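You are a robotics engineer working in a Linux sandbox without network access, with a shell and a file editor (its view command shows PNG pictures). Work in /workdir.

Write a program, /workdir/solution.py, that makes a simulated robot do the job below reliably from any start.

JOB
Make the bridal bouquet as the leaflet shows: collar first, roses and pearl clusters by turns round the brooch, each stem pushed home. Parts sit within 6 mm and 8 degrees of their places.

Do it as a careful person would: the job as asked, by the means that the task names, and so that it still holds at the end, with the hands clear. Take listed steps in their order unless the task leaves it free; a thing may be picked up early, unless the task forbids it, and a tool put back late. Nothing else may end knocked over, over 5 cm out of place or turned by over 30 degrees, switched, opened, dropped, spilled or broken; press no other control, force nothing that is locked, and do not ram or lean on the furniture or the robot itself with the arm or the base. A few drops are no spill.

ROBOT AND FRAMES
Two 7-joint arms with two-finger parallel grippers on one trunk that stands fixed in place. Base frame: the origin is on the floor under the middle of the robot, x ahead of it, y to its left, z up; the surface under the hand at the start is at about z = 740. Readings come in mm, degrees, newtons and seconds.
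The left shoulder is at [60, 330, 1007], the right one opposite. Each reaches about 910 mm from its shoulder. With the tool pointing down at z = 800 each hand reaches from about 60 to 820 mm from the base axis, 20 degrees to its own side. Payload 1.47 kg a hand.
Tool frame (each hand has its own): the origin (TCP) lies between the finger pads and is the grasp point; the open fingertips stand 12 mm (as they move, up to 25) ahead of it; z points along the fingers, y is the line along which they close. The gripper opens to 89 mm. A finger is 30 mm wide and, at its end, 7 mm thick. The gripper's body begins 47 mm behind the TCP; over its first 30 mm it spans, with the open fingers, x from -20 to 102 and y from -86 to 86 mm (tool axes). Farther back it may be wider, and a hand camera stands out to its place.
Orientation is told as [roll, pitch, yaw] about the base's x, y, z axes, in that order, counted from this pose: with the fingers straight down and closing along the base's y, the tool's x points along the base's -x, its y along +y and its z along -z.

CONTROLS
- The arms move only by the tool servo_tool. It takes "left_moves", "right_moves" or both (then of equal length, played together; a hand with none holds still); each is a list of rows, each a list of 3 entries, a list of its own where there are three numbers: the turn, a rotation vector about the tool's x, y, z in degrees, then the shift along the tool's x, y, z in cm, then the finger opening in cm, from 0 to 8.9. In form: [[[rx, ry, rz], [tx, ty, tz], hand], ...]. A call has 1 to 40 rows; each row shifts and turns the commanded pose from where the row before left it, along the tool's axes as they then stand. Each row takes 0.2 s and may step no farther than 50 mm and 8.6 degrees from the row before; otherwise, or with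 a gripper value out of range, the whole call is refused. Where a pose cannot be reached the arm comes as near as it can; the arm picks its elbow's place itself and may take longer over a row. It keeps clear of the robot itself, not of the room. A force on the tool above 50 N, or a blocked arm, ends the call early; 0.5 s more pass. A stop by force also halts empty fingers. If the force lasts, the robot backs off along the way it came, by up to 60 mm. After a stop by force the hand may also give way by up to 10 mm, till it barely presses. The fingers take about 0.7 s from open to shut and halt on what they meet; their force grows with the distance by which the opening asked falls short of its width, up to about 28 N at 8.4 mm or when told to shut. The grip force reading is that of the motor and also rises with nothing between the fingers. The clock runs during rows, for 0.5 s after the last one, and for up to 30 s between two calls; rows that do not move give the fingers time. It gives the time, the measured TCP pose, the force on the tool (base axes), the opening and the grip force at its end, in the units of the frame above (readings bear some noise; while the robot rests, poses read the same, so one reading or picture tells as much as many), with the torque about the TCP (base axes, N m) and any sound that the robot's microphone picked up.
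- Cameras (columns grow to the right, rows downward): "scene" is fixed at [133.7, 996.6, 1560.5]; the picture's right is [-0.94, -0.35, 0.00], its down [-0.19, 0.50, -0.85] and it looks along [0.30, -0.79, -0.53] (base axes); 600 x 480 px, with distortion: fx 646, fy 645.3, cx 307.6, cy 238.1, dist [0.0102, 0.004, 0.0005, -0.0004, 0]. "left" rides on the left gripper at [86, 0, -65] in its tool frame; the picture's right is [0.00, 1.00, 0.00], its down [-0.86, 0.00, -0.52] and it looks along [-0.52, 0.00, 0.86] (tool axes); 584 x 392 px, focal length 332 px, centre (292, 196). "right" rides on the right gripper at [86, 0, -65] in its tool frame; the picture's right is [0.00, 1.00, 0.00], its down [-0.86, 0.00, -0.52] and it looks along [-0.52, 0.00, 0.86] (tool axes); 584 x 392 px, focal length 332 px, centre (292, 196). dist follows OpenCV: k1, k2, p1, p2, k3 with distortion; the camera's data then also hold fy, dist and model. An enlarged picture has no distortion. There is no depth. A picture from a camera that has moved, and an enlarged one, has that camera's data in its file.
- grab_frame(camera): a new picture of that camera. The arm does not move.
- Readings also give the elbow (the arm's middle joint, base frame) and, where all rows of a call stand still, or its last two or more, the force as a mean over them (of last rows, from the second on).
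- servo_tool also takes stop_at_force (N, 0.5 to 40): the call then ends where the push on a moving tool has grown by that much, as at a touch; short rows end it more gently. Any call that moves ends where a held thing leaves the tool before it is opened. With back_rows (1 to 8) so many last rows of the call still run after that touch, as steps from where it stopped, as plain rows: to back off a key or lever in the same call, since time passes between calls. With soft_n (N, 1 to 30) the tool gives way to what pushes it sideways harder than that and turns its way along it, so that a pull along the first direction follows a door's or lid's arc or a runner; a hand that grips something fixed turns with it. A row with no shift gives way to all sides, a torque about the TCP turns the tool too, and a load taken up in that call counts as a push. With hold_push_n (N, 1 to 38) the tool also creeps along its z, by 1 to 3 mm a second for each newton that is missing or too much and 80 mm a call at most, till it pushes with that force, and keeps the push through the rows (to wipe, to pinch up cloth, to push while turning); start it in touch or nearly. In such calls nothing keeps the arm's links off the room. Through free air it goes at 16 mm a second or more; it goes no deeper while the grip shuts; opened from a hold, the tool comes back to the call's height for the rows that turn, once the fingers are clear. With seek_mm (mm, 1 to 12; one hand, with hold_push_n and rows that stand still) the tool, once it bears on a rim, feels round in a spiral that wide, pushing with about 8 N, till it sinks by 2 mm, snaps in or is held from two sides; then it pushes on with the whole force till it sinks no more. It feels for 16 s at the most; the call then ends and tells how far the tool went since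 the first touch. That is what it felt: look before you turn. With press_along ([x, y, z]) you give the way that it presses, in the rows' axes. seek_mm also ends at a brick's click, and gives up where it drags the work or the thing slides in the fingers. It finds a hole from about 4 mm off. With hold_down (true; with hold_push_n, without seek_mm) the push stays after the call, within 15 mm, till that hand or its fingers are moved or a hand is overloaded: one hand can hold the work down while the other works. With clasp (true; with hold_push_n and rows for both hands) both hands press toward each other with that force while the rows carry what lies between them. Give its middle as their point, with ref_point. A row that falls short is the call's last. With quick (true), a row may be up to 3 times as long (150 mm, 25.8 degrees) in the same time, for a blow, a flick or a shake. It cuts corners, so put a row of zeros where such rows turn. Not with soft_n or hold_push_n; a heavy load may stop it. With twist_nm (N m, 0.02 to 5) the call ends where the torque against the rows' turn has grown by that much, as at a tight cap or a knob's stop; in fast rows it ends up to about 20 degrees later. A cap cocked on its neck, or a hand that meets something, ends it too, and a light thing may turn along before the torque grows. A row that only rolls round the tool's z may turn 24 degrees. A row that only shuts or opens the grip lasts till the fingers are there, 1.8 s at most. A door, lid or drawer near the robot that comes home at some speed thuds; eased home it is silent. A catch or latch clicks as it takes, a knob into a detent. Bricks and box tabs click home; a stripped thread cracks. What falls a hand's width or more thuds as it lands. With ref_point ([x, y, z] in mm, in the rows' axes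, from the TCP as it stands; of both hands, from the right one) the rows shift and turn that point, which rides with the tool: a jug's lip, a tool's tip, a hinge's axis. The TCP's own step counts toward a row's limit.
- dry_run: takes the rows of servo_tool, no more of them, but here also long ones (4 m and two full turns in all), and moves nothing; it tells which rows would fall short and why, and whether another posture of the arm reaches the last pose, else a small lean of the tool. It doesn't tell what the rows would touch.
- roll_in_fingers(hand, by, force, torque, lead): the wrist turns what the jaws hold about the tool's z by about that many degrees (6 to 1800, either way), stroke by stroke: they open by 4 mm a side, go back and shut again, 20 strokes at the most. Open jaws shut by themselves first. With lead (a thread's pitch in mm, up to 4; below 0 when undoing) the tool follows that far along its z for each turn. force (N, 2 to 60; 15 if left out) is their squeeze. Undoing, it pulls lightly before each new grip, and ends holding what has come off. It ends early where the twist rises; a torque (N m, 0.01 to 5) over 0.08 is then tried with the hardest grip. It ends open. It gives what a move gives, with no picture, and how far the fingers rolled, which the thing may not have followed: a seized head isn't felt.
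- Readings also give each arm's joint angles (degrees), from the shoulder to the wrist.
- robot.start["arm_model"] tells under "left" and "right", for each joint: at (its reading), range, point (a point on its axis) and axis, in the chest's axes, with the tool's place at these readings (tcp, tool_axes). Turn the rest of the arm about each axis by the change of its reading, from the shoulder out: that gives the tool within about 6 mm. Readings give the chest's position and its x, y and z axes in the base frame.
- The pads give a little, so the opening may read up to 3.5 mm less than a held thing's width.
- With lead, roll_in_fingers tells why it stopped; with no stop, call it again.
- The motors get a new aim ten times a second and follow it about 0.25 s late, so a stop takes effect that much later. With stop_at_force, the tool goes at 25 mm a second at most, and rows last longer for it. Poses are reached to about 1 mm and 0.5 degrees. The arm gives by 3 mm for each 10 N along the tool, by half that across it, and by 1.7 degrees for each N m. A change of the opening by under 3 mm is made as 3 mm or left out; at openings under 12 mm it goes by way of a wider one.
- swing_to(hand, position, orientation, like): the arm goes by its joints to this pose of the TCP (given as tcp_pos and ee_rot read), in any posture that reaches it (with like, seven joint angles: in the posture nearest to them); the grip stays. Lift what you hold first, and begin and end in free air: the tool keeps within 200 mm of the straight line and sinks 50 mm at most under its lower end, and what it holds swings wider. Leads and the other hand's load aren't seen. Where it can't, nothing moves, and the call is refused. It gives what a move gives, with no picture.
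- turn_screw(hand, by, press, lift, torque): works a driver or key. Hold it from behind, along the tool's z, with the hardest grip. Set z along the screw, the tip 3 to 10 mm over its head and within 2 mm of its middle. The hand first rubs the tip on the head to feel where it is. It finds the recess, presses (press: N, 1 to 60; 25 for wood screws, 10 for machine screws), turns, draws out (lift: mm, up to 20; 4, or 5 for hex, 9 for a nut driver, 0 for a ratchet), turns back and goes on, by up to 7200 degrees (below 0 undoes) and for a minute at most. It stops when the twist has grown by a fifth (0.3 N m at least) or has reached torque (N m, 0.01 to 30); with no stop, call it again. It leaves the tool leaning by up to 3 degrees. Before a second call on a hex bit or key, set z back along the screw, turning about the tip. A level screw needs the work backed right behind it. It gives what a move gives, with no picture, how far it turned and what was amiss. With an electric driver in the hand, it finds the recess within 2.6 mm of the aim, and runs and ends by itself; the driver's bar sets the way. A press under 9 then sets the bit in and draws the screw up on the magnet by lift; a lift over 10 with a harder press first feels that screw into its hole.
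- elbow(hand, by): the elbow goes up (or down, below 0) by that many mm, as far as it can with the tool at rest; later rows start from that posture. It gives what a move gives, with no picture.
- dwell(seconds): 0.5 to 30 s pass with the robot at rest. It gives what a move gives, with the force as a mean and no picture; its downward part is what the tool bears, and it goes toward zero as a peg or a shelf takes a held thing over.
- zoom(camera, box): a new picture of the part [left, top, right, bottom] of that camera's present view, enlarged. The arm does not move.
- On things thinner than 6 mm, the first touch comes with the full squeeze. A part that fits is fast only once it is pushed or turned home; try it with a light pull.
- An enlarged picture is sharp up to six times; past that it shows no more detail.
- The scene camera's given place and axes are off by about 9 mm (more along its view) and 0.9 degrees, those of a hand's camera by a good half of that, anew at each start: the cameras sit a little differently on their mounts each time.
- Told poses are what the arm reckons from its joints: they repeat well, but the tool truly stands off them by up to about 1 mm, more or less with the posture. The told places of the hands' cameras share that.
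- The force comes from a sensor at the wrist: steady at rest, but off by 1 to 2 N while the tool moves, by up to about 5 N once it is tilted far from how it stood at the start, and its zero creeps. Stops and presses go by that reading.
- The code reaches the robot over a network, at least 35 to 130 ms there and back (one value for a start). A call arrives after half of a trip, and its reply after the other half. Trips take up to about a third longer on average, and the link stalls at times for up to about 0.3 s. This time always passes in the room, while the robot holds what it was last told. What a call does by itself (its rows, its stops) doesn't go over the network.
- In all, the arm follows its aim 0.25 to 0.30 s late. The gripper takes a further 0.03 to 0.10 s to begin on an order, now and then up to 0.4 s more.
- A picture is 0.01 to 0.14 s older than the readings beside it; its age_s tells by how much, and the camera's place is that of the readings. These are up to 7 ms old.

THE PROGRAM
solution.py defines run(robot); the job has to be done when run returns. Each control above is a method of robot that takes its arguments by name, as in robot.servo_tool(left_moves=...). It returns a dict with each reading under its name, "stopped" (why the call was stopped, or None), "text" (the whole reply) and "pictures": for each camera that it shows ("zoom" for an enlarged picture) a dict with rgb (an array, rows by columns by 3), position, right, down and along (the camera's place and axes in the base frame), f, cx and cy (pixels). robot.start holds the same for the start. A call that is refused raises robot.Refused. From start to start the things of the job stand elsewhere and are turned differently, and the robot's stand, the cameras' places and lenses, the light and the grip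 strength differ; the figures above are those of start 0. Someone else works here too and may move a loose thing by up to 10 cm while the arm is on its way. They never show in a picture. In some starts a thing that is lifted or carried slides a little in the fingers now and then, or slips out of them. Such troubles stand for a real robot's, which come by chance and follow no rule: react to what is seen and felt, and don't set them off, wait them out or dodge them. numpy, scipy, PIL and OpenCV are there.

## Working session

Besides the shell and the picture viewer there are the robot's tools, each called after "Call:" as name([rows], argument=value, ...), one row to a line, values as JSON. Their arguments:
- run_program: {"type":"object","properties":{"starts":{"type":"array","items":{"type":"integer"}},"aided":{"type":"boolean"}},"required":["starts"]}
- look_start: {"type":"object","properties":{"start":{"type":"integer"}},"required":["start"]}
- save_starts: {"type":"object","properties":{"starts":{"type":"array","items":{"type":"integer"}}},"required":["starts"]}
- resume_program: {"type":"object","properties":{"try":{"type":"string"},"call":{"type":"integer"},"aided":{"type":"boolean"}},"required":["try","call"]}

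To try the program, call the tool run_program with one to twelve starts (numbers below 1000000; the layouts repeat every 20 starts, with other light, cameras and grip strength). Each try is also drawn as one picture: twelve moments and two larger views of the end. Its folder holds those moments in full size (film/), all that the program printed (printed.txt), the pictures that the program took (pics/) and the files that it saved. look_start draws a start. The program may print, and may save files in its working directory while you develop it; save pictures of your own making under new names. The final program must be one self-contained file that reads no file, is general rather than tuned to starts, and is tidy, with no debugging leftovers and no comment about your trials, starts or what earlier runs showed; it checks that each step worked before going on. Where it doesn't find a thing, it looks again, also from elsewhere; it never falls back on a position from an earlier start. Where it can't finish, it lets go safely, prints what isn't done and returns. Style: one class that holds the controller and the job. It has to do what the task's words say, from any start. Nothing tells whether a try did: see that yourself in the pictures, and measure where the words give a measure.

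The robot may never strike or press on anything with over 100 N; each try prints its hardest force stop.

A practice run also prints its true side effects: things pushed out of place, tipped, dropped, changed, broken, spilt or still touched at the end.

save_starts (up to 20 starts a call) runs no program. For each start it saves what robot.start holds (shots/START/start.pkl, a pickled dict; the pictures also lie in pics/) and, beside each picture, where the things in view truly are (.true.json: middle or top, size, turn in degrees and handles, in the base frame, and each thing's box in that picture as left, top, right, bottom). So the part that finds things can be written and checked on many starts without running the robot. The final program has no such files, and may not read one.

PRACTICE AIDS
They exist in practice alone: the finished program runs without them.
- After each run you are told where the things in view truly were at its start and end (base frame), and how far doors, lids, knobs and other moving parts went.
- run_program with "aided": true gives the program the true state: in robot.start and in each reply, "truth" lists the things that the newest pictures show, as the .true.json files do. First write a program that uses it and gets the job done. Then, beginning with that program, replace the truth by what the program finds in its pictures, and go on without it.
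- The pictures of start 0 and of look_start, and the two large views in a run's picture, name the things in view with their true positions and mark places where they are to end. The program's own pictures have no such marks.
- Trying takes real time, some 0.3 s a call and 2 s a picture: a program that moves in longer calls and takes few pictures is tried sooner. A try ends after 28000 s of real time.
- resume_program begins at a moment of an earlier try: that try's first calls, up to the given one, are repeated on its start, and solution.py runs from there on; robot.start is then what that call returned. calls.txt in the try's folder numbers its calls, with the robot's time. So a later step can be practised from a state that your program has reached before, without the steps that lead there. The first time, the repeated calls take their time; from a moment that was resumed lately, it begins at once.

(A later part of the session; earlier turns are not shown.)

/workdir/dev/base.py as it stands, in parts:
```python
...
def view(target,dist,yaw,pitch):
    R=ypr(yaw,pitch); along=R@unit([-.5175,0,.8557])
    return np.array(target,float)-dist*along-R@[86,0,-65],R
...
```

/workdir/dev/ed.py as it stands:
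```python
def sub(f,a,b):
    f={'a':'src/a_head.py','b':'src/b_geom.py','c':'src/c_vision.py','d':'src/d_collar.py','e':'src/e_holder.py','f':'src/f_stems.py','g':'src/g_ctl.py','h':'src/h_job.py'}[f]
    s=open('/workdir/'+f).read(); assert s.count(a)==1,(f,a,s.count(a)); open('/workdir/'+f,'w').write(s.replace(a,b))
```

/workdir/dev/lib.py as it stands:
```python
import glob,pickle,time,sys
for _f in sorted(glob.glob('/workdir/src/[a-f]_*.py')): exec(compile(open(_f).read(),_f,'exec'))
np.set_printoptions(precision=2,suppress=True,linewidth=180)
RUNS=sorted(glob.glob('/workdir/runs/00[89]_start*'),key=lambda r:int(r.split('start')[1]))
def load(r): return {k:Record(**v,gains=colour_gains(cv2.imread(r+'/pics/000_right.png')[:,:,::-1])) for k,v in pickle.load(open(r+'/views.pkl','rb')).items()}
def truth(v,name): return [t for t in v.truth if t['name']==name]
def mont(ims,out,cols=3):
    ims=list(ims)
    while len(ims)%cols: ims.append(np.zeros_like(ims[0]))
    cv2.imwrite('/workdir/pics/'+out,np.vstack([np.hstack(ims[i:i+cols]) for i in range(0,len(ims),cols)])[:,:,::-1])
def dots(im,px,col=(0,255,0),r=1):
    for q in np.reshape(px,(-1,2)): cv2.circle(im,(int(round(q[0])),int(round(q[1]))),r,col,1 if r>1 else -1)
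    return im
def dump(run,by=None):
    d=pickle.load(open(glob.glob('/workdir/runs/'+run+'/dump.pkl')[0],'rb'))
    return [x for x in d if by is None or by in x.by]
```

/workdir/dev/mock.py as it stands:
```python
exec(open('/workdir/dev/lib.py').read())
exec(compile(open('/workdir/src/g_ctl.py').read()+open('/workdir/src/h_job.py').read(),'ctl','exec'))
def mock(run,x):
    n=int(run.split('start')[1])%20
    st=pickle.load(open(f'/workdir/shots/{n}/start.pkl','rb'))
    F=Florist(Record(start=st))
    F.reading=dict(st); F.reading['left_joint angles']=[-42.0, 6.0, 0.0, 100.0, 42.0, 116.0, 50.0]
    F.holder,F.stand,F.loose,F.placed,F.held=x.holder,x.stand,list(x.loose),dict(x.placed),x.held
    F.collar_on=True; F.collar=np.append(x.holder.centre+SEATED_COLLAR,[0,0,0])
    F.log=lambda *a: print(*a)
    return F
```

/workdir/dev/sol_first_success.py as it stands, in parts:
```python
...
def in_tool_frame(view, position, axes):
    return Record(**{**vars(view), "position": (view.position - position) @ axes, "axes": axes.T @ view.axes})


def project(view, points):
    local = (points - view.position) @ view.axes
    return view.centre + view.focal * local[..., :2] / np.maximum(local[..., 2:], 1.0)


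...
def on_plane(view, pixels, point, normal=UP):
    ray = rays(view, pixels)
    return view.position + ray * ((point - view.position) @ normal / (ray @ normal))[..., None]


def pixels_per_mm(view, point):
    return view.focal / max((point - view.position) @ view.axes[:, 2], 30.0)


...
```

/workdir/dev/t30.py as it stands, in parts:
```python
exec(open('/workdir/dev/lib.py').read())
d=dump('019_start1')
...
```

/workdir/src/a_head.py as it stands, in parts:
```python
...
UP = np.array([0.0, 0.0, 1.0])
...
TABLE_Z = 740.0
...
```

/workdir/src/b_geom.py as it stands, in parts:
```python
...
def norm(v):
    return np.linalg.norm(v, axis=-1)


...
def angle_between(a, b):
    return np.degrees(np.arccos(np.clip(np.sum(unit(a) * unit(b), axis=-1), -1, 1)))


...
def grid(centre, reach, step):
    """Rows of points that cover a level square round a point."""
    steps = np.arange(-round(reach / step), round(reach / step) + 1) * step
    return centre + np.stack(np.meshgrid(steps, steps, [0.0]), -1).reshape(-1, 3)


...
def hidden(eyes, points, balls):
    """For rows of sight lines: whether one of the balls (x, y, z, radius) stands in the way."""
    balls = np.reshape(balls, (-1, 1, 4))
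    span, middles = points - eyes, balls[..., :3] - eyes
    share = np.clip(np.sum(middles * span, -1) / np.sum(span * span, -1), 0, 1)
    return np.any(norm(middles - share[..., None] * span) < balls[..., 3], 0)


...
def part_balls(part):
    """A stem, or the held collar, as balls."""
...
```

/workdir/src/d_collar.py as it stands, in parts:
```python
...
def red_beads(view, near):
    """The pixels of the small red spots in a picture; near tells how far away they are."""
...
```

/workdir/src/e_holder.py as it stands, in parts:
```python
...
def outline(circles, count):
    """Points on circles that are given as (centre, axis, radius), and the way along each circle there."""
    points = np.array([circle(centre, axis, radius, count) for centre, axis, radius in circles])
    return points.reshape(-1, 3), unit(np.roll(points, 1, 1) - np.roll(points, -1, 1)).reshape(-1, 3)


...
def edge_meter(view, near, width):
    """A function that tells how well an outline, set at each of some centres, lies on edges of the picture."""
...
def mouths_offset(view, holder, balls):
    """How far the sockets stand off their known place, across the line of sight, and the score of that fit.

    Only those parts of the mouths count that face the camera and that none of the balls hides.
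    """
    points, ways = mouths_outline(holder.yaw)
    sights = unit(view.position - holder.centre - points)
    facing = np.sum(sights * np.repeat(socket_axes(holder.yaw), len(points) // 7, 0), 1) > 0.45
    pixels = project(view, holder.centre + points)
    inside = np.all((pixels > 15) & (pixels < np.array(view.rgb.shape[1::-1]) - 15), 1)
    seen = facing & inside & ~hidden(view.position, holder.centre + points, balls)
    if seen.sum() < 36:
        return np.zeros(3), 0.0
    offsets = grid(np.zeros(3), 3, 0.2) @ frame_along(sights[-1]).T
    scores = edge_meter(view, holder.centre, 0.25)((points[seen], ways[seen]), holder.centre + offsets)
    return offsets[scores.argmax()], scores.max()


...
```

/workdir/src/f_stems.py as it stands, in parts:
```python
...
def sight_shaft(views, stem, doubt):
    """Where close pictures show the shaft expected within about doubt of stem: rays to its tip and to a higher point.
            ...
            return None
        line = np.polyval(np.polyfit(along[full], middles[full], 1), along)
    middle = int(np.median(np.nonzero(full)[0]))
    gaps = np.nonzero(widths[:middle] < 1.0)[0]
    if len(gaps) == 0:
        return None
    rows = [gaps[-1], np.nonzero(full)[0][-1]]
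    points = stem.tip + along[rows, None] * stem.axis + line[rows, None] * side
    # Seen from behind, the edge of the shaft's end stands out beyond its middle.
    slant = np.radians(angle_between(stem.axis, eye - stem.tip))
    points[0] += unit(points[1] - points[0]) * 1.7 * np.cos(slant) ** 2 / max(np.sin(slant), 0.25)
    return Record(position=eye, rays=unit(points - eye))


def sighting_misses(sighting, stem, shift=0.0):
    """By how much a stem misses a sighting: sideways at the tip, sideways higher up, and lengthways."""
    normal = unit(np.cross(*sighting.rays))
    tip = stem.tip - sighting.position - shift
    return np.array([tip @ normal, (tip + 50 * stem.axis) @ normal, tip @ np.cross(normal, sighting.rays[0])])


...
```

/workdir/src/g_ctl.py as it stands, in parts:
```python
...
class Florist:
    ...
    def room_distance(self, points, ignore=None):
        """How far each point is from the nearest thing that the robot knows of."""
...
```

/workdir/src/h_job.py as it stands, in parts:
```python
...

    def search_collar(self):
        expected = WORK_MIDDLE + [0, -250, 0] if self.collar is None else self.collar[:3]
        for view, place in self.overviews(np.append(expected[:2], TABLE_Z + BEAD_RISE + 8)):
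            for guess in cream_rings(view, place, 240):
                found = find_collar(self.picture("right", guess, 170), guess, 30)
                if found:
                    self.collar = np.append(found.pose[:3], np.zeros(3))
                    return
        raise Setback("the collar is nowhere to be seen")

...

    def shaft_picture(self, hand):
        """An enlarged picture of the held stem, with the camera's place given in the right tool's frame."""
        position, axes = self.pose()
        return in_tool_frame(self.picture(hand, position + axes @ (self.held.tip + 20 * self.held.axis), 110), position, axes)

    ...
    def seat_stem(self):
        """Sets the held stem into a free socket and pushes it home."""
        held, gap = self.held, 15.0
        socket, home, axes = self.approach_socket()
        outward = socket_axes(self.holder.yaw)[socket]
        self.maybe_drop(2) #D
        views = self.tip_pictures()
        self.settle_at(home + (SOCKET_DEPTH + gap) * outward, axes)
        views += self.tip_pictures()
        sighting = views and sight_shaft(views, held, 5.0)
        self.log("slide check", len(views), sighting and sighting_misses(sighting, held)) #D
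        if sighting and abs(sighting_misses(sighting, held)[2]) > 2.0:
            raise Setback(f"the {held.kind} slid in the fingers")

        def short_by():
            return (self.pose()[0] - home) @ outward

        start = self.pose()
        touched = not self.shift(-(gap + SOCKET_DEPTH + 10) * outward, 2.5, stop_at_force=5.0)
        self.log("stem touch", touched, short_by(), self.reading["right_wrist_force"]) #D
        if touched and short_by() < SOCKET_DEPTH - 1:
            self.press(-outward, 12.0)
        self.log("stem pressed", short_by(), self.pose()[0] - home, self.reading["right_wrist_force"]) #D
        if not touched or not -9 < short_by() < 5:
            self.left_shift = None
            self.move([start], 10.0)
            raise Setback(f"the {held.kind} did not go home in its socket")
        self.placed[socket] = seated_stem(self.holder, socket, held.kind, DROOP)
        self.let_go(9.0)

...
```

Call:
run_program(starts=[101,122,143,164,185,206,227,248,269,290], aided=true)

```text
start 101: the program ran to its end; ended at 524 s after 372 calls; force stops 0; side effects: none; picture: runs/022_start101/film.png
truly, at the start (base frame, mm): bouquet holder middle [514.0, -160.0, 799.0], turned -37.0 degrees; pearl collar middle [524.0, -471.0, 758.0], turned 26.0 degrees; satin rose middle [444.0, 129.0, 788.0], turned -90.0 degrees; pearl cluster middle [369.0, 65.0, 791.0], turned -90.0 degrees; satin rose middle [444.0, -1.0, 788.0], turned -90.0 degrees; pearl cluster middle [444.0, 66.0, 791.0], turned -90.0 degrees; satin rose middle [370.0, -1.0, 788.0], turned -90.0 degrees; pearl cluster middle [369.0, 130.0, 791.0], turned -90.0 degrees; diamond brooch middle [522.0, 64.0, 797.0], turned -90.0 degrees; stem stand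 middle [445.0, 65.0, 753.0], turned -90.0 degrees; collar stand middle [512.0, -373.0, 745.0], turned -65.0 degrees
truly, at the end (base frame, mm): bouquet holder middle [514.0, -160.0, 799.0], turned -37.0 degrees; pearl collar middle [513.0, -160.0, 839.0], turned 70.0 degrees; satin rose middle [546.0, -146.0, 867.0], turned -52.0 degrees; pearl cluster middle [518.0, -124.0, 870.0], turned -39.0 degrees; satin rose middle [485.0, -139.0, 867.0], turned 148.0 degrees; pearl cluster middle [543.0, -183.0, 870.0], turned 132.0 degrees; satin rose middle [510.0, -195.0, 867.0], turned 48.0 degrees; pearl cluster middle [480.0, -175.0, 870.0], turned 30.0 degrees; diamond brooch middle [516.0, -160.0, 889.0], turned -60.0 degrees; collar stand middle [512.0, -373.0, 745.0], turned -65.0 degrees; stem stand middle [445.0, 65.0, 753.0], turned -90.0 degrees
Setback with the pearl cluster: the pearl cluster did not go home in its socket.
Setback with the pearl cluster: the pearl cluster did not go home in its socket.
The bouquet is made.

start 122: the program ran to its end; ended at 451 s after 323 calls; force stops 0; side effects: none; picture: runs/022_start122/film.png
truly, at the start (base frame, mm): bouquet holder middle [509.0, -136.0, 799.0], turned 169.0 degrees; pearl collar middle [410.0, -468.0, 761.0], turned 110.0 degrees; satin rose middle [434.0, 141.0, 788.0], turned -79.0 degrees; pearl cluster middle [373.0, 62.0, 791.0], turned -79.0 degrees; satin rose middle [458.0, 13.0, 788.0], turned -79.0 degrees; pearl cluster middle [446.0, 78.0, 791.0], turned -79.0 degrees; satin rose middle [386.0, -1.0, 788.0], turned -79.0 degrees; pearl cluster middle [360.0, 127.0, 791.0], turned -79.0 degrees; diamond brooch middle [523.0, 91.0, 797.0], turned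 -79.0 degrees; stem stand middle [447.0, 77.0, 753.0], turned -79.0 degrees; collar stand middle [454.0, -399.0, 745.0], turned -92.0 degrees
truly, at the end (base frame, mm): bouquet holder middle [509.0, -136.0, 799.0], turned 169.0 degrees; pearl collar middle [511.0, -137.0, 839.0], turned 155.0 degrees; satin rose middle [475.0, -130.0, 867.0], turned -156.0 degrees; pearl cluster middle [497.0, -102.0, 870.0], turned 158.0 degrees; satin rose middle [532.0, -109.0, 867.0], turned -24.0 degrees; pearl cluster middle [486.0, -165.0, 870.0], turned 55.0 degrees; satin rose middle [522.0, -169.0, 867.0], turned 71.0 degrees; pearl cluster middle [546.0, -143.0, 870.0], turned 39.0 degrees; diamond brooch middle [512.0, -135.0, 889.0], turned 160.0 degrees; stem stand middle [447.0, 77.0, 753.0], turned -79.0 degrees; bouquet leaflet middle [763.0, 109.0, 873.0], turned -104.0 degrees; collar stand middle [454.0, -399.0, 745.0], turned -92.0 degrees
The bouquet is made.

start 143: the program ran to its end; ended at 455 s after 330 calls; force stops 0; side effects: none; picture: runs/022_start143/film.png
truly, at the start (base frame, mm): bouquet holder middle [527.0, -262.0, 799.0], turned -131.0 degrees; pearl collar middle [425.0, -515.0, 761.0], turned 164.0 degrees; satin rose middle [493.0, 31.0, 788.0], turned -122.0 degrees; pearl cluster middle [396.0, 16.0, 791.0], turned -122.0 degrees; satin rose middle [425.0, -79.0, 788.0], turned -122.0 degrees; pearl cluster middle [459.0, -23.0, 791.0], turned -122.0 degrees; satin rose middle [361.0, -41.0, 788.0], turned -122.0 degrees; pearl cluster middle [430.0, 71.0, 791.0], turned -122.0 degrees; diamond brooch middle [525.0, -66.0, 797.0], turned -122.0 degrees; stem stand middle [460.0, -24.0, 753.0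], turned -122.0 degrees; collar stand middle [459.0, -493.0, 745.0], turned -89.0 degrees
truly, at the end (base frame, mm): bouquet holder middle [527.0, -262.0, 799.0], turned -131.0 degrees; pearl collar middle [527.0, -263.0, 839.0], turned -165.0 degrees; satin rose middle [493.0, -255.0, 867.0], turned 165.0 degrees; pearl cluster middle [503.0, -290.0, 870.0], turned 99.0 degrees; satin rose middle [538.0, -295.0, 868.0], turned 85.0 degrees; pearl cluster middle [516.0, -227.0, 870.0], turned 61.0 degrees; satin rose middle [550.0, -235.0, 867.0], turned -47.0 degrees; pearl cluster middle [563.0, -269.0, 870.0], turned 41.0 degrees; diamond brooch middle [529.0, -263.0, 889.0], turned 118.0 degrees; stem stand middle [460.0, -24.0, 753.0], turned -122.0 degrees; bouquet leaflet middle [794.0, 39.0, 873.0], turned -109.0 degrees
The bouquet is made.

start 164: the program ran to its end; ended at 473 s after 328 calls; force stops 0; side effects: none; picture: runs/022_start164/film.png
truly, at the start (base frame, mm): bouquet holder middle [418.0, -116.0, 799.0], turned -66.0 degrees; pearl collar middle [438.0, -403.0, 761.0], turned -178.0 degrees; satin rose middle [396.0, 152.0, 788.0], turned -91.0 degrees; pearl cluster middle [320.0, 87.0, 791.0], turned -91.0 degrees; satin rose middle [395.0, 22.0, 788.0], turned -91.0 degrees; pearl cluster middle [395.0, 87.0, 791.0], turned -91.0 degrees; satin rose middle [320.0, 22.0, 788.0], turned -91.0 degrees; pearl cluster middle [321.0, 153.0, 791.0], turned -91.0 degrees; diamond brooch middle [473.0, 85.0, 797.0], turned -91.0 degrees; stem stand middle [397.0, 87.0, 753.0], turned -91.0 degrees; bouquet leaflet middle [704.0, 105.0, 873.0], turned -98.0 degrees; collar stand middle [458.0, -347.0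, 745.0], turned -102.0 degrees
truly, at the end (base frame, mm): bouquet holder middle [418.0, -116.0, 799.0], turned -66.0 degrees; pearl collar middle [418.0, -116.0, 839.0], turned -148.0 degrees; satin rose middle [383.0, -113.0, 867.0], turned 179.0 degrees; pearl cluster middle [455.0, -119.0, 870.0], turned -136.0 degrees; satin rose middle [433.0, -148.0, 867.0], turned 74.0 degrees; pearl cluster middle [402.0, -82.0, 870.0], turned 163.0 degrees; satin rose middle [439.0, -88.0, 867.0], turned 154.0 degrees; pearl cluster middle [397.0, -146.0, 870.0], turned 103.0 degrees; diamond brooch middle [420.0, -116.0, 889.0], turned -75.0 degrees; bouquet leaflet middle [704.0, 105.0, 873.0], turned -98.0 degrees; collar stand middle [458.0, -347.0, 745.0], turned -102.0 degrees; stem stand middle [396.0, 87.0, 753.0], turned -91.0 degrees
The bouquet is made.

start 185: the program ran to its end; ended at 432 s after 329 calls; force stops 0; side effects: none; picture: runs/022_start185/film.png
truly, at the start (base frame, mm): bouquet holder middle [493.0, -194.0, 799.0], turned 83.0 degrees; pearl collar middle [547.0, -477.0, 761.0], turned 131.0 degrees; satin rose middle [494.0, 79.0, 788.0], turned -90.0 degrees; pearl cluster middle [419.0, 15.0, 791.0], turned -90.0 degrees; satin rose middle [494.0, -51.0, 788.0], turned -90.0 degrees; pearl cluster middle [494.0, 16.0, 791.0], turned -90.0 degrees; satin rose middle [420.0, -51.0, 788.0], turned -90.0 degrees; pearl cluster middle [419.0, 80.0, 791.0], turned -90.0 degrees; diamond brooch middle [572.0, 14.0, 797.0], turned -90.0 degrees; stem stand middle [495.0, 15.0, 753.0], turned -90.0 degrees; collar stand middle [513.0, -504.0, 745.0], turned -98.0 degrees
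truly, at the end (base frame, mm): bouquet holder middle [494.0, -194.0, 799.0], turned 83.0 degrees; pearl collar middle [494.0, -195.0, 839.0], turned 176.0 degrees; satin rose middle [462.0, -208.0, 867.0], turned 164.0 degrees; pearl cluster middle [489.0, -230.0, 870.0], turned 157.0 degrees; satin rose middle [499.0, -159.0, 867.0], turned -177.0 degrees; pearl cluster middle [464.0, -172.0, 870.0], turned -168.0 degrees; satin rose middle [521.0, -215.0, 867.0], turned 91.0 degrees; pearl cluster middle [528.0, -180.0, 870.0], turned 63.0 degrees; diamond brooch middle [495.0, -194.0, 890.0], turned -104.0 degrees; stem stand middle [495.0, 15.0, 753.0], turned -90.0 degrees
The bouquet is made.

start 206: the program ran to its end; ended at 479 s after 351 calls; force stops 0; side effects: none; picture: runs/022_start206/film.png
truly, at the start (base frame, mm): bouquet holder middle [598.0, -107.0, 799.0], turned -114.0 degrees; pearl collar middle [489.0, -367.0, 761.0], turned 171.0 degrees; satin rose middle [571.0, 196.0, 788.0], turned -97.0 degrees; pearl cluster middle [489.0, 139.0, 791.0], turned -97.0 degrees; satin rose middle [556.0, 66.0, 788.0], turned -97.0 degrees; pearl cluster middle [564.0, 132.0, 791.0], turned -97.0 degrees; satin rose middle [482.0, 74.0, 788.0], turned -97.0 degrees; pearl cluster middle [497.0, 205.0, 791.0], turned -97.0 degrees; diamond brooch middle [641.0, 121.0, 797.0], turned -97.0 degrees; stem stand middle [565.0, 131.0, 753.0], turned -97.0 degrees; collar stand middle [542.0, -310.0, 745.0], turned -108.0 degrees
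truly, at the end (base frame, mm): bouquet holder middle [599.0, -107.0, 799.0], turned -114.0 degrees; pearl collar middle [599.0, -107.0, 839.0], turned -143.0 degrees; satin rose middle [634.0, -104.0, 867.0], turned -135.0 degrees; pearl cluster middle [562.0, -111.0, 870.0], turned -104.0 degrees; satin rose middle [578.0, -79.0, 867.0], turned 164.0 degrees; pearl cluster middle [621.0, -137.0, 870.0], turned 175.0 degrees; satin rose middle [585.0, -140.0, 867.0], turned 75.0 degrees; pearl cluster middle [613.0, -74.0, 870.0], turned 139.0 degrees; diamond brooch middle [599.0, -106.0, 890.0], turned -112.0 degrees; collar stand middle [542.0, -310.0, 745.0], turned -108.0 degrees; stem stand middle [565.0, 131.0, 753.0], turned -96.0 degrees
The bouquet is made.

start 227: the program ran to its end; ended at 259 s after 181 calls; force stops 0; side effects: none; picture: runs/022_start227/film.png
truly, at the start (base frame, mm): bouquet holder middle [490.0, -205.0, 799.0], turned 88.0 degrees; pearl collar middle [460.0, -385.0, 761.0], turned 174.0 degrees; satin rose middle [494.0, 130.0, 788.0], turned -90.0 degrees; pearl cluster middle [421.0, 64.0, 791.0], turned -90.0 degrees; satin rose middle [494.0, 0.0, 788.0], turned -90.0 degrees; pearl cluster middle [494.0, 66.0, 791.0], turned -90.0 degrees; satin rose middle [444.0, -35.0, 767.0], turned -3.0 degrees; pearl cluster middle [419.0, 131.0, 791.0], turned -90.0 degrees; diamond brooch middle [572.0, 64.0, 797.0], turned -90.0 degrees; stem stand middle [495.0, 65.0, 753.0], turned -90.0 degrees; collar stand middle [471.0, -413.0, 745.0], turned -106.0 degrees
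truly, at the end (base frame, mm): bouquet holder middle [490.0, -205.0, 799.0], turned 88.0 degrees; pearl collar middle [491.0, -205.0, 839.0], turned -141.0 degrees; satin rose middle [494.0, 130.0, 788.0], turned -90.0 degrees; pearl cluster middle [421.0, 64.0, 791.0], turned -90.0 degrees; satin rose middle [494.0, 0.0, 788.0], turned -90.0 degrees; pearl cluster middle [494.0, 66.0, 791.0], turned -90.0 degrees; satin rose middle [622.0, -432.0, 752.0], turned -34.0 degrees; pearl cluster middle [419.0, 131.0, 791.0], turned -90.0 degrees; diamond brooch middle [572.0, 64.0, 797.0], turned -90.0 degrees; stem stand middle [495.0, 65.0, 753.0], turned -90.0 degrees
Setback with the rose: the views of the held rose do not agree.
Setback with the rose: the views of the held rose do not agree.
Setback with the rose: the views of the held rose do not agree.
Setback with the rose: the views of the held rose do not agree.
Setback with the rose: the views of the held rose do not agree.
Setback with the rose: the views of the held rose do not agree.
Setback with the rose: the views of the held rose do not agree.
Setback with the rose: the views of the held rose do not agree.
Not done: rose, rose, rose, pearl cluster, pearl cluster, pearl cluster, brooch.

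start 248: the program ran to its end; ended at 538 s after 405 calls; force stops 0; side effects: none; picture: runs/022_start248/film.png
truly, at the start (base frame, mm): bouquet holder middle [529.0, -215.0, 799.0], turned -104.0 degrees; pearl collar middle [537.0, -473.0, 761.0], turned 125.0 degrees; satin rose middle [544.0, 129.0, 788.0], turned -90.0 degrees; pearl cluster middle [469.0, 65.0, 791.0], turned -90.0 degrees; satin rose middle [544.0, -1.0, 788.0], turned -90.0 degrees; pearl cluster middle [544.0, 66.0, 791.0], turned -90.0 degrees; satin rose middle [470.0, -1.0, 788.0], turned -90.0 degrees; pearl cluster middle [469.0, 130.0, 791.0], turned -90.0 degrees; diamond brooch middle [622.0, 64.0, 797.0], turned -90.0 degrees; stem stand middle [545.0, 65.0, 753.0], turned -90.0 degrees; collar stand middle [587.0, -402.0, 745.0], turned -108.0 degrees
truly, at the end (base frame, mm): bouquet holder middle [530.0, -215.0, 799.0], turned -104.0 degrees; pearl collar middle [531.0, -215.0, 839.0], turned -175.0 degrees; satin rose middle [496.0, -225.0, 867.0], turned 155.0 degrees; pearl cluster middle [521.0, -251.0, 870.0], turned 156.0 degrees; satin rose middle [554.0, -240.0, 867.0], turned 88.0 degrees; pearl cluster middle [504.0, -189.0, 870.0], turned 21.0 degrees; satin rose middle [538.0, -181.0, 867.0], turned -57.0 degrees; pearl cluster middle [565.0, -206.0, 870.0], turned 48.0 degrees; diamond brooch middle [532.0, -217.0, 889.0], turned 164.0 degrees; stem stand middle [545.0, 65.0, 753.0], turned -90.0 degrees; collar stand middle [587.0, -401.0, 745.0], turned -108.0 degrees
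Setback with the collar: it slipped out of the fingers.
Setback with the rose: the rose slid in the fingers.
The bouquet is made.

start 269: the program ran to its end; ended at 472 s after 346 calls; force stops 0; side effects: none; picture: runs/022_start269/film.png
truly, at the start (base frame, mm): bouquet holder middle [375.0, -50.0, 799.0], turned -4.0 degrees; pearl collar middle [319.0, -260.0, 761.0], turned 56.0 degrees; satin rose middle [425.0, 242.0, 788.0], turned -109.0 degrees; pearl cluster middle [333.0, 205.0, 791.0], turned -109.0 degrees; satin rose middle [384.0, 120.0, 788.0], turned -109.0 degrees; pearl cluster middle [405.0, 182.0, 791.0], turned -109.0 degrees; satin rose middle [312.0, 144.0, 788.0], turned -109.0 degrees; pearl cluster middle [355.0, 268.0, 791.0], turned -109.0 degrees; diamond brooch middle [478.0, 156.0, 797.0], turned -109.0 degrees; stem stand middle [406.0, 181.0, 753.0], turned -109.0 degrees; bouquet leaflet middle [691.0, 189.0, 873.0], turned -88.0 degrees; collar stand middle [363.0, -270.0, 745.0], turned -69.0 degrees
truly, at the end (base frame, mm): bouquet holder middle [375.0, -50.0, 799.0], turned -5.0 degrees; pearl collar middle [376.0, -49.0, 839.0], turned 86.0 degrees; satin rose middle [356.0, -79.0, 868.0], turned 144.0 degrees; pearl cluster middle [391.0, -83.0, 870.0], turned 54.0 degrees; satin rose middle [410.0, -53.0, 867.0], turned 127.0 degrees; pearl cluster middle [396.0, -19.0, 870.0], turned -110.0 degrees; satin rose middle [360.0, -18.0, 867.0], turned 164.0 degrees; pearl cluster middle [339.0, -46.0, 870.0], turned 167.0 degrees; diamond brooch middle [378.0, -48.0, 889.0], turned 102.0 degrees; collar stand middle [363.0, -270.0, 745.0], turned -69.0 degrees; stem stand middle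 [406.0, 181.0, 753.0], turned -109.0 degrees; bouquet leaflet middle [691.0, 189.0, 873.0], turned -88.0 degrees
The bouquet is made.

start 290: the program ran to its end; ended at 418 s after 325 calls; force stops 0; side effects: none; picture: runs/022_start290/film.png
truly, at the start (base frame, mm): bouquet holder middle [473.0, -85.0, 799.0], turned -143.0 degrees; pearl collar middle [421.0, -395.0, 761.0], turned 94.0 degrees; satin rose middle [445.0, 193.0, 788.0], turned -89.0 degrees; pearl cluster middle [371.0, 126.0, 791.0], turned -89.0 degrees; satin rose middle [447.0, 63.0, 788.0], turned -89.0 degrees; pearl cluster middle [446.0, 129.0, 791.0], turned -89.0 degrees; satin rose middle [373.0, 62.0, 788.0], turned -89.0 degrees; pearl cluster middle [370.0, 193.0, 791.0], turned -89.0 degrees; diamond brooch middle [524.0, 129.0, 797.0], turned -89.0 degrees; stem stand middle [447.0, 129.0, 753.0], turned -89.0 degrees; collar stand middle [441.0, -327.0, 745.0], turned -98.0 degrees; bouquet leaflet middle [777.0, 197.0, 873.0], turned -82.0 degrees
truly, at the end (base frame, mm): bouquet holder middle [473.0, -85.0, 799.0], turned -142.0 degrees; pearl collar middle [474.0, -84.0, 839.0], turned 125.0 degrees; satin rose middle [501.0, -64.0, 867.0], turned -49.0 degrees; pearl cluster middle [469.0, -48.0, 870.0], turned -21.0 degrees; satin rose middle [441.0, -71.0, 868.0], turned 133.0 degrees; pearl cluster middle [508.0, -99.0, 870.0], turned 153.0 degrees; satin rose middle [478.0, -119.0, 867.0], turned 56.0 degrees; pearl cluster middle [444.0, -107.0, 870.0], turned -172.0 degrees; diamond brooch middle [475.0, -84.0, 890.0], turned -59.0 degrees; collar stand middle [441.0, -327.0, 745.0], turned -98.0 degrees
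The bouquet is made.
```

```bash
cd /workdir && echo == 227; sed -n '/pick options/,$p' runs/022_start227/log.txt | cut -c1-200 | head -34; echo == 101;  grep -B14 -A3 "SETBACK" runs/022_start101/log.txt | cut -c1-200 | head -50; echo == 248; head -12 runs/022_start248/log.txt | cut -c1-200;  grep -h "went in" -A1 runs/022_start*/log.txt | grep -B1 "gripped collar" | grep -v "^--" | paste - - | cut -c1-200
```

```text
== 227
94 pick options rose [438.16, -66.15, 758.14] 38.0 2 4.63
107 grip [0.0, 0.0, 11.0] [-0.97, 0.21, -0.1] 4.63 [6.3, -9.3, 67.9]
107 before grip 0.9 [-0.5, 0.5, 0.0]
110 went in [-0.36, -0.74, 0.12] [0.2, 0.4, 0.0]
112 gripped rose 37.1 [0.1, 0.6, 0.1]
125 held stem 0 1 1 [-61.8, 10.2, 19.64] [8.52, -8.28, 26.14] [-7.88, 1.2, -16.18] 2.52 2.88
125 SETBACK rose the views of the held rose do not agree
128 held stem 0 0 1 [-70.45, 14.48, 3.8] [0.72, -0.16, 10.76] [1.31, 0.14, -0.4] 0.16 30.07
135 held stem 180 1 2 [-72.71, 13.77, 26.28] [-3.8, -9.5, 32.52] [3.68, 1.48, -22.8] 3.59 0.76
135 SETBACK rose the views of the held rose do not agree
144 held stem 0 1 1 [-61.41, 13.67, 19.56] [7.59, -9.4, 25.59] [-11.71, 0.62, -12.69] 2.43 2.86
152 held stem 180 2 2 [-76.11, 14.29, 27.98] [-7.16, -8.91, 33.99] [0.37, 1.13, -24.41] 3.83 0.64
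152 SETBACK rose the views of the held rose do not agree
160 held stem 0 1 1 [-61.14, 13.69, 19.43] [7.76, -9.67, 25.4] [-7.87, 1.12, -15.6] 2.4 2.86
168 held stem 180 1 2 [-72.82, 14.35, 25.7] [-3.92, -8.99, 31.77] [3.81, 1.42, -21.87] 3.46 0.76
168 SETBACK rose the views of the held rose do not agree
176 held stem 0 1 1 [-61.11, 13.81, 19.46] [7.75, -9.68, 25.39] [-7.8, 1.12, -15.65] 2.4 2.86
184 held stem 180 2 2 [-72.73, 14.19, 26.19] [-3.85, -9.21, 32.24] [3.78, 1.44, -22.4] 3.54 0.59
184 SETBACK rose the views of the held rose do not agree
191 held stem 0 1 1 [-61.15, 13.73, 19.45] [7.87, -9.3, 25.34] [-3.53, 1.62, -18.18] 2.39 2.86
199 held stem 180 2 2 [-72.82, 14.18, 26.23] [-3.92, -9.18, 32.27] [9.47, 1.56, -21.89] 3.55 0.6
199 SETBACK rose the views of the held rose do not agree
207 held stem 0 1 1 [-61.11, 13.8, 19.45] [7.74, -9.74, 25.39] [-7.76, 1.14, -15.68] 2.4 2.86
215 held stem 180 2 2 [-72.67, 14.27, 26.19] [-3.87, -9.38, 32.23] [3.75, 1.54, -22.54] 3.54 0.59
215 SETBACK rose the views of the held rose do not agree
224 held stem 0 1 1 [-60.49, 17.27, 18.88] [6.55, -11.03, 24.64] [-11.05, 0.54, -11.71] 2.27 2.83
231 held stem 180 2 2 [-68.85, 17.78, 23.87] [-1.83, -10.59, 29.67] [-4.33, 1.11, -18.69] 3.11 0.55
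231 SETBACK rose the views of the held rose do not agree
236 spot [631.0, -434.63, 760.0]
245 set down [608.5, -458.2, 769.1] [-1.8, 19.9, 32.6] [0.2, 0.5, 0.5]
== 101
334 holder [513.25, -160.93, 822.23] 22.97 0.57 [-0.58, 0.45, 0.0]
336   check 0 {4: 0.62, 2: 0.72, 0: 0.56, 1: 0.49, 5: 0.45}
336 pick options pearl cluster [369.5, 129.5, 818.0] 34.0 2806 0.78
349 grip [0.0, 0.0, 5.0] [0.4, -0.21, 0.89] 0.78 [13.1, -23.1, -29.9]
349 before grip 0.76 [0.0, 0.0, 0.0]
354 went in [0.55, 0.3, -0.09] [-0.3, 0.0, -0.1]
355 gripped pearl cluster 35.3 [-0.3, -0.1, 0.3]
362 held stem 0 1 1 [27.11, -15.53, 70.65] [0.79, -0.02, 5.45] [1.77, 0.29, -1.9] 0.13 0.58
376 socket 3 0.37 [-25.6, -24.5, 116.0] [-6.1, -21.8, 13.6, 149.9, 53.0, 45.1, 40.2]
376 mouths [0.93, 0.26, 1.03] 0.9
376 beads 10
380 slide check 1 [4.39, 1.23, 0.14]
382 stem touch True 19.46 [0.0, -0.1, 0.3]
382 stem pressed 19.46 [-10.54, -4.05, 15.86] [0.0, -0.1, 0.3]
384 SETBACK pearl cluster the pearl cluster did not go home in its socket
399 held stem 0 1 1 [28.26, -9.39, 70.21] [0.84, 0.06, 4.31] [1.17, 0.25, -1.47] 0.21 3.48
408 held stem 180 2 2 [27.81, -9.61, 71.15] [0.7, 0.03, 5.15] [1.73, 0.42, -2.27] 0.33 0.51
413 socket 3 0.53 [-31.0, -25.2, 116.4] [12.4, -23.8, -3.1, 154.5, 54.5, 36.2, 38.4]
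413 mouths [0.55, 0.12, 0.63] 0.83
413 beads 13
417 slide check 1 [5.37, 1.54, 0.27]
420 stem touch True 19.41 [0.1, 0.0, 0.9]
420 stem pressed 19.41 [-9.83, -4.15, 16.24] [0.1, 0.0, 0.9]
421 SETBACK pearl cluster the pearl cluster did not go home in its socket
436 held stem 0 1 1 [28.32, -2.94, 70.33] [0.4, -0.12, 4.02] [1.48, 0.18, -0.86] 0.24 3.51
445 held stem 180 2 2 [28.26, -3.06, 70.85] [0.68, -0.06, 4.41] [1.54, 0.24, -1.28] 0.35 0.72
450 held stem 180 3 3 [28.2, -3.17, 71.7] [0.72, -0.08, 5.22] [1.77, 0.54, -2.14] 1.2 0.33
== 248
9 holder [532.95, -214.71, 823.3] 16.09 0.45 [-1.05, -1.71, 0.0]
34 calibration [-0.87, -2.1, 2.7, -0.02, -0.23, 0.34] [537.49, -474.01, 762.13, 19.37, -6.52, -5.94] 0.27
43 collar before grip [-0.08, -0.28, 0.29, -0.15, 0.2, 0.08] 17 0 [-0.2, 21.4, -28.9, 116.9, 38.8, 54.6, 52.9]
47 went in [0.4, 0.11, -0.42] [-0.6, -1.5, 2.7]
49 gripped collar 58.7 [-0.4, -1.0, 2.7]
54 holder [529.33, -215.31, 823.3] 15.75 0.54 [-3.62, -0.6, 0.0]
57 TEXT stopped in row 4 (right hand): the held thing left the tool; the commanded pose is now the measured one [] [529.7, -216.0, 907.1] [23.9, 6.3, -10.4, 119.9, 1.1, 53.7, 42.9]
57 SETBACK collar it slipped out of the fingers
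61 holder [515.77, -201.91, 823.3] 18.25 0.15 [-13.57, 13.39, 0.0]
61 holder [465.45, -211.43, 823.3] 19.39 0.06 [-63.88, 3.88, 0.0]
61 holder [617.22, -275.11, 823.3] 39.56 0.03 [87.88, -59.81, 0.0]
69 holder [519.56, -206.12, 823.3] -13.74 0.06 [-9.78, 9.18, 0.0]
45 went in [0.15, 0.04, -0.41] [0.8, -1.0, 2.6]	47 gripped collar 58.3 [0.1, 0.0, 4.8]
45 went in [-0.1, 0.55, -0.69] [-0.3, 0.1, 0.6]	46 gripped collar 58.7 [-0.6, 0.3, 2.3]
43 went in [0.19, 0.41, -0.84] [0.3, -0.1, 0.1]	45 gripped collar 58.7 [-0.3, -0.2, 0.3]
45 went in [-0.02, -0.64, 0.04] [-0.8, 0.1, 3.1]	47 gripped collar 58.4 [-0.5, 0.1, 3.5]
44 went in [-0.16, 0.38, -0.6] [0.1, -0.2, 0.2]	46 gripped collar 58.1 [-0.2, -0.3, 0.3]
44 went in [-0.16, -0.27, -0.03] [-0.2, 0.1, 0.3]	45 gripped collar 58.8 [0.0, 0.0, 0.1]
45 went in [-0.52, -0.14, -0.66] [0.4, 0.7, 2.6]	46 gripped collar 58.9 [0.2, 0.2, 3.6]
47 went in [0.4, 0.11, -0.42] [-0.6, -1.5, 2.7]	49 gripped collar 58.7 [-0.4, -1.0, 2.7]
120 went in [0.43, 0.3, -0.8] [-0.4, -1.1, -0.4]	122 gripped collar 58.3 [-1.2, -1.9, 2.1]
56 went in [-0.28, -0.48, -0.42] [0.1, 0.5, 0.4]	58 gripped collar 58.9 [0.4, 0.1, 0.0]
45 went in [-0.12, -0.52, -0.68] [0.2, -0.9, 4.4]	46 gripped collar 58.9 [-1.2, 0.0, 6.1]
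```

```bash
cd /workdir && cat > dev/t32.py <<'E'
exec(open('/workdir/dev/mock.py').read())
for run,t in (('022_start248',55),('019_start1',50)):
    d=dump(run)
    x=[x for x in d if x.time<t][-1]
    p,ax=x.pose
    print(run,x.time,x.by,p,ax[:,2],x.held.centre, 'tilt',angle_between(ax@x.held.axis,UP))
    F=mock(run,x); F.collar_on=False; F.collar=None
    b=part_balls(x.held); pts=p+b[:,:3]@ax.T
    print('gap',(F.room_distance(pts)-8).min(),'lowest',pts[:,2].min(), 'holder',x.holder.centre)
E
python3 dev/t32.py; awk '$2>46 && $2<59' runs/022_start248/calls.txt;  sed -n 13,40p runs/022_start248/log.txt | cut -c1-150
```

```text
022_start248 54.1 ['make_bouquet', 'fit_collar', 'locate_holder', 'look_at'] [ 521.2 -127.2  933.8] [-0.04  0.06 -1.  ] [-0.   0.  15.5] tilt 4.071361116677879
gap 48.38069710907637 lowest 910.6514768013001 holder [ 532.95 -214.71  823.3 ]
019_start1 48.4 ['make_bouquet', 'fit_collar', 'locate_holder', 'look_at'] [458.5 -90.5 933.3] [-0.06  0.03 -1.  ] [ 0. -0. 19.] tilt 3.711711661166054
gap 44.72616535325749 lowest 906.8040514813516 holder [ 512.26 -160.54  823.3 ]
34 46.3 s servo_tool
35 47.4 s servo_tool
36 48.8 s servo_tool
37 50.5 s servo_tool
38 50.7 s dry_run
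39 54.1 s servo_tool
40 54.2 s zoom
41 55.4 s dry_run
42 57.0 s servo_tool
43 58.7 s servo_tool
44 58.9 s dry_run
69 holder [564.12, -366.69, 823.3] 44.1 0.05 [34.79, -151.39, 0.0]
69 holder [612.49, -382.42, 823.3] -15.17 0.04 [83.16, -167.12, 0.0]
77 holder [528.37, -215.19, 823.3] 15.76 0.36 [-0.97, 0.11, 0.0]
110 calibration [0.14, 0.25, -0.07, 0.05, -0.06, 0.1] [524.25, -205.38, 853.23, -24.31, -13.81, -4.0] 0.15
116 collar before grip [-0.01, -0.19, -0.28, 0.38, 0.28, 0.01] 27 0 [43.5, 5.0, -13.6, 122.9, -32.2, 57.2, 121.2]
120 went in [0.43, 0.3, -0.8] [-0.4, -1.1, -0.4]
122 gripped collar 58.3 [-1.2, -1.9, 2.1]
126 holder [529.23, -215.34, 823.3] 15.69 0.51 [0.86, -0.14, 0.0]
128 held collar [-0.09, -0.27, 16.24] [0.0, 0.01, -1.0] 22
135 collar touch True [1.12, 0.17, 0.05] [0.2, -0.1, 0.3]
137 collar pressed [1.52, 0.27, -0.05] [-2.1, 0.1, 8.7]
143 holder [529.3, -215.4, 823.3] 15.58 0.56 [0.07, -0.06, 0.0]
143 collar check [1.02, -0.04, -0.05, 0.41, 0.23, 4.42]
169   stem rose [544.5, 129.5, 819.0] [0.0, 0.0, 1.0] 0.95
169   stem rose [544.5, -1.0, 819.0] [0.0, 0.0, 1.0] 0.92
169   stem rose [469.5, -1.0, 819.0] [0.0, 0.0, 1.0] 0.88
169   stem brooch [621.0, 63.5, 843.0] [0.0, 0.0, 1.0] 0.84
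169   stem pearl cluster [544.5, 66.5, 818.0] [0.0, 0.0, 1.0] 0.73
169   stem pearl cluster [468.0, 65.0, 818.0] [0.0, 0.0, 1.0] 0.66
169   stem pearl cluster [469.5, 131.0, 818.0] [0.0, 0.0, 1.0] 0.63
169 pick options rose [544.5, -1.0, 819.0] 38.0 1239 0.11
177 grip [0.0, 0.0, 5.0] [-0.0, -0.0, 1.0] 0.13 [-0.1, 0.1, -45.2]
177 before grip 0.84 [-1.0, 1.5, 0.0]
181 went in [0.56, -0.14, 0.2] [-0.3, -0.3, 0.1]
183 gripped rose 36.5 [-0.4, -0.4, 0.0]
190 held stem 0 1 1 [0.59, 0.29, 76.25] [1.06, -0.46, 3.26] [3.71, 0.36, -1.3] 0.46 2.61
197 held stem 180 2 2 [-1.27, 0.06, 79.42] [-1.35, -0.43, 6.42] [6.51, 0.74, -3.82] 0.81 0.35
201 socket 5 0.01 [-4.5, -35.8, 142.2] [4.1, 37.3, -13.9, 71.7, 29.4, 101.8, 28.3]
```

```bash
cd /workdir && cat > dev/t33.py <<'E'
exec(open('/workdir/dev/lib.py').read())
def show(x):
    im=x.view.rgb.copy(); v=in_tool_frame(x.view,*x.pose)
    dots(im,project(v,x.held.tip),(255,0,0),4); dots(im,project(v,x.held.head),(0,0,255),4)
    s=sight_shaft([v],x.held,40.0)
    if s: dots(im,project(v,s.position+100*s.rays),(0,255,255),3)
    cv2.putText(im,f'{x.time} {x.hand}',(5,20),0,0.6,(255,255,0),2)
    return im
a=[x for x in dump('022_start227','shaft_picture') if 120<x.time<153]
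b=[x for x in dump('022_start101') if 360<x.time<381 and x.held]
mont([cv2.resize(show(x),None,fx=.7,fy=.7) for x in a[:3]+a[-3:]+b[:1]+b[2:]],'t33.png',3)
E
python3 dev/t33.py; grep -h "slide check" runs/019*/log.txt runs/02[02]*/log.txt | sed 's/.*check//' | tr -d '[],' | awk 'NF==4{a=($2<0?-$2:$2); h[int(a*2)]++} NF<4{n++} END{for(k in h) print k/2,h[k]; print "none",n}' | sort -n
```

```text
0 76
none 26
0.5 19
1 1
1.5 2
4 1
5 1
```

View /workdir/pics/t33.png

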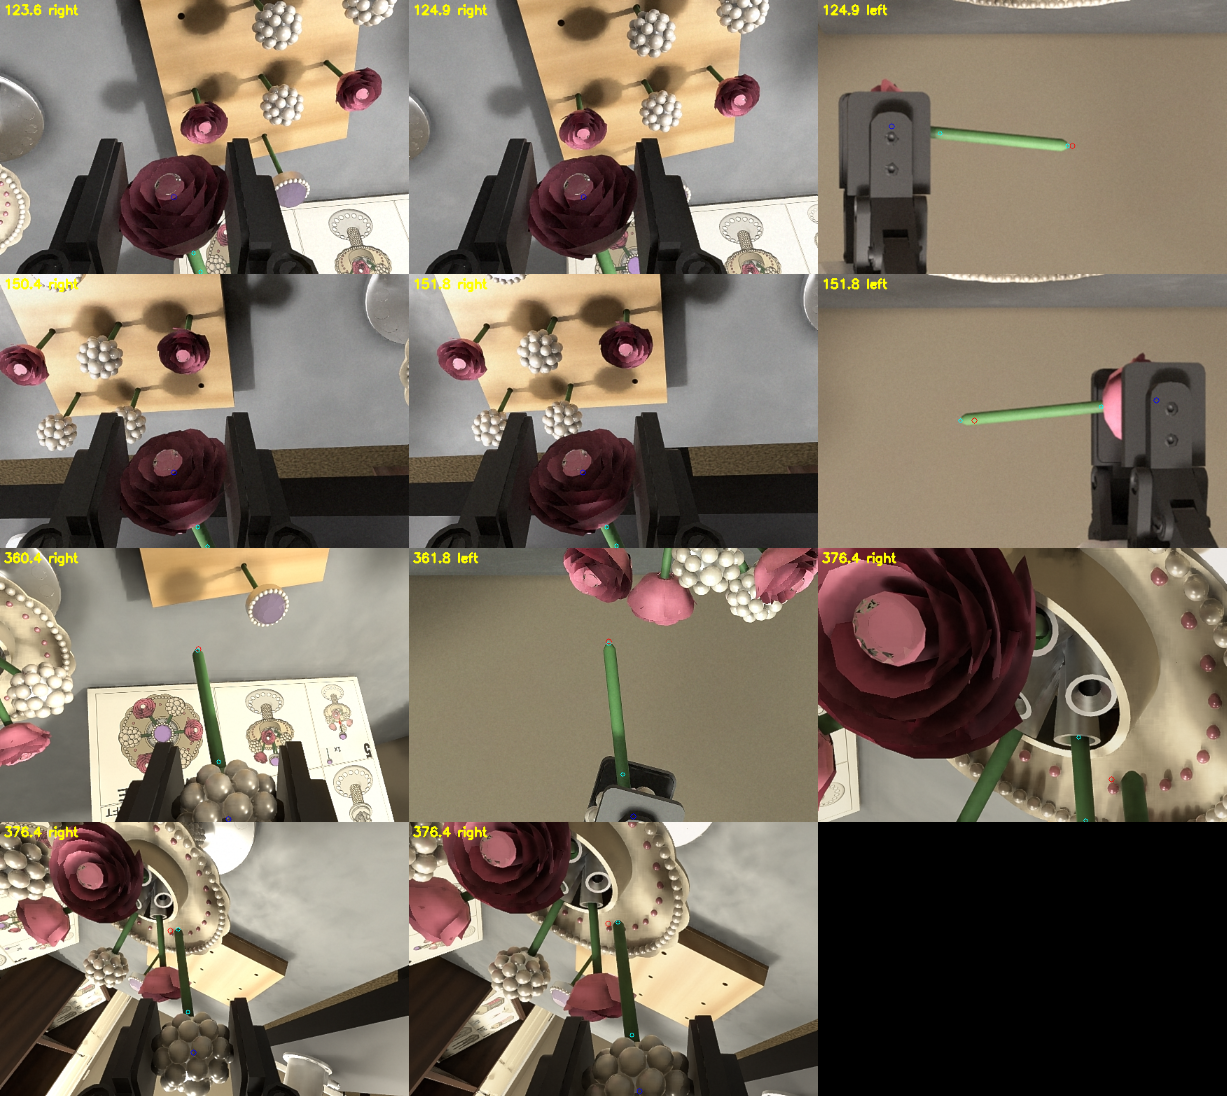

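```bash
cd /workdir && python3 - <<'E'
exec(open('/workdir/dev/ed.py').read())
sub('c','''def pixels_per_mm(view, point):''','''def in_picture(view, points):
    pixels = project(view, points)
    return np.all((pixels > 15) & (pixels < np.array(view.rgb.shape[1::-1]) - 15), -1)


def pixels_per_mm(view, point):''')
sub('e','''    pixels = project(view, holder.centre + points)
    inside = np.all((pixels > 15) & (pixels < np.array(view.rgb.shape[1::-1]) - 15), 1)
    seen = facing & inside & ~hidden(view.position, holder.centre + points, balls)
''','''    seen = facing & in_picture(view, holder.centre + points) & ~hidden(view.position, holder.centre + points, balls)
''')
sub('f','''    # Seen from behind, the edge''','''    if not in_picture(views[0], points[0]):
        return None
    # Seen from behind, the edge''')
sub('h','abs(sighting_misses(sighting, held)[2]) > 2.0','norm(sighting_misses(sighting, held)[[0, 2]]) > 2.2')
E
cat > dev/t34.py <<'E'
exec(open('/workdir/dev/lib.py').read())
def overturned(view,near,reach):
    near=np.append(near[:2],TABLE_Z+22)
    shape=outline([(np.zeros(3),UP,27.0),(-19*UP,UP,66.5)],48)
    centres=grid(near,reach,1.5); s=edge_meter(view,near,1.2)(shape,centres)
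    return centres[s.argmax()],s.max()
ims=[]
for run in ('019_start1','022_start248','022_start101','022_start143'):
    for x in [x for x in dump(run,'search_collar') if x.field==170][:9]:
        v=x.view; near=on_plane(v,np.array([292.,196]),np.array([0,0,761.]))
        c,s=overturned(v,near,30); print(run,x.time,c,round(s,2),len(red_beads(v,near)))
        if len(ims)<9: ims.append(cv2.resize(dots(v.rgb.copy(),project(v,c+outline([(np.zeros(3),UP,27.0),(-19*UP,UP,66.5)],48)[0]),r=2),None,fx=.6,fy=.6))
mont(ims,'t34.png')
E
python3 dev/t34.py
```

```text
019_start1 14.0 [ 527.28 -478.59  762.  ] 0.5 28
019_start1 59.0 [ 405.78 -217.93  762.  ] 0.11 0
019_start1 59.0 [ 650.07 -325.47  762.  ] 0.05 0
019_start1 59.0 [ 377.  -511.7  762. ] 0.01 0
019_start1 61.6 [ 646.89 -602.23  762.  ] 0.01 0
019_start1 61.6 [ 510.31 -693.34  762.  ] 0.02 0
019_start1 61.6 [ 463.85 -627.65  762.  ] 0.02 0
019_start1 65.4 [361.72 -10.96 762.  ] 0.11 1
019_start1 65.4 [ 382.41 -165.99  762.  ] 0.68 0
022_start248 13.9 [ 543.06 -485.28  762.  ] 0.37 28
022_start248 82.2 [ 285.12 -352.19  762.  ] 0.1 0
022_start248 82.2 [ 384.75 -562.61  762.  ] 0.07 0
022_start248 82.2 [ 281.5  -544.86  762.  ] 0.1 0
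022_start248 85.3 [ 279.44 -557.19  762.  ] 0.09 0
022_start248 85.3 [ 314.41 -453.8   762.  ] 0.13 0
022_start248 85.3 [ 325.38 -607.35  762.  ] 0.08 0
022_start248 89.3 [ 518.62 -181.49  762.  ] 0.35 28
022_start101 13.8 [ 524.32 -486.53  762.  ] 0.46 28
022_start143 14.0 [ 425.42 -521.62  762.  ] 0.62 28
```

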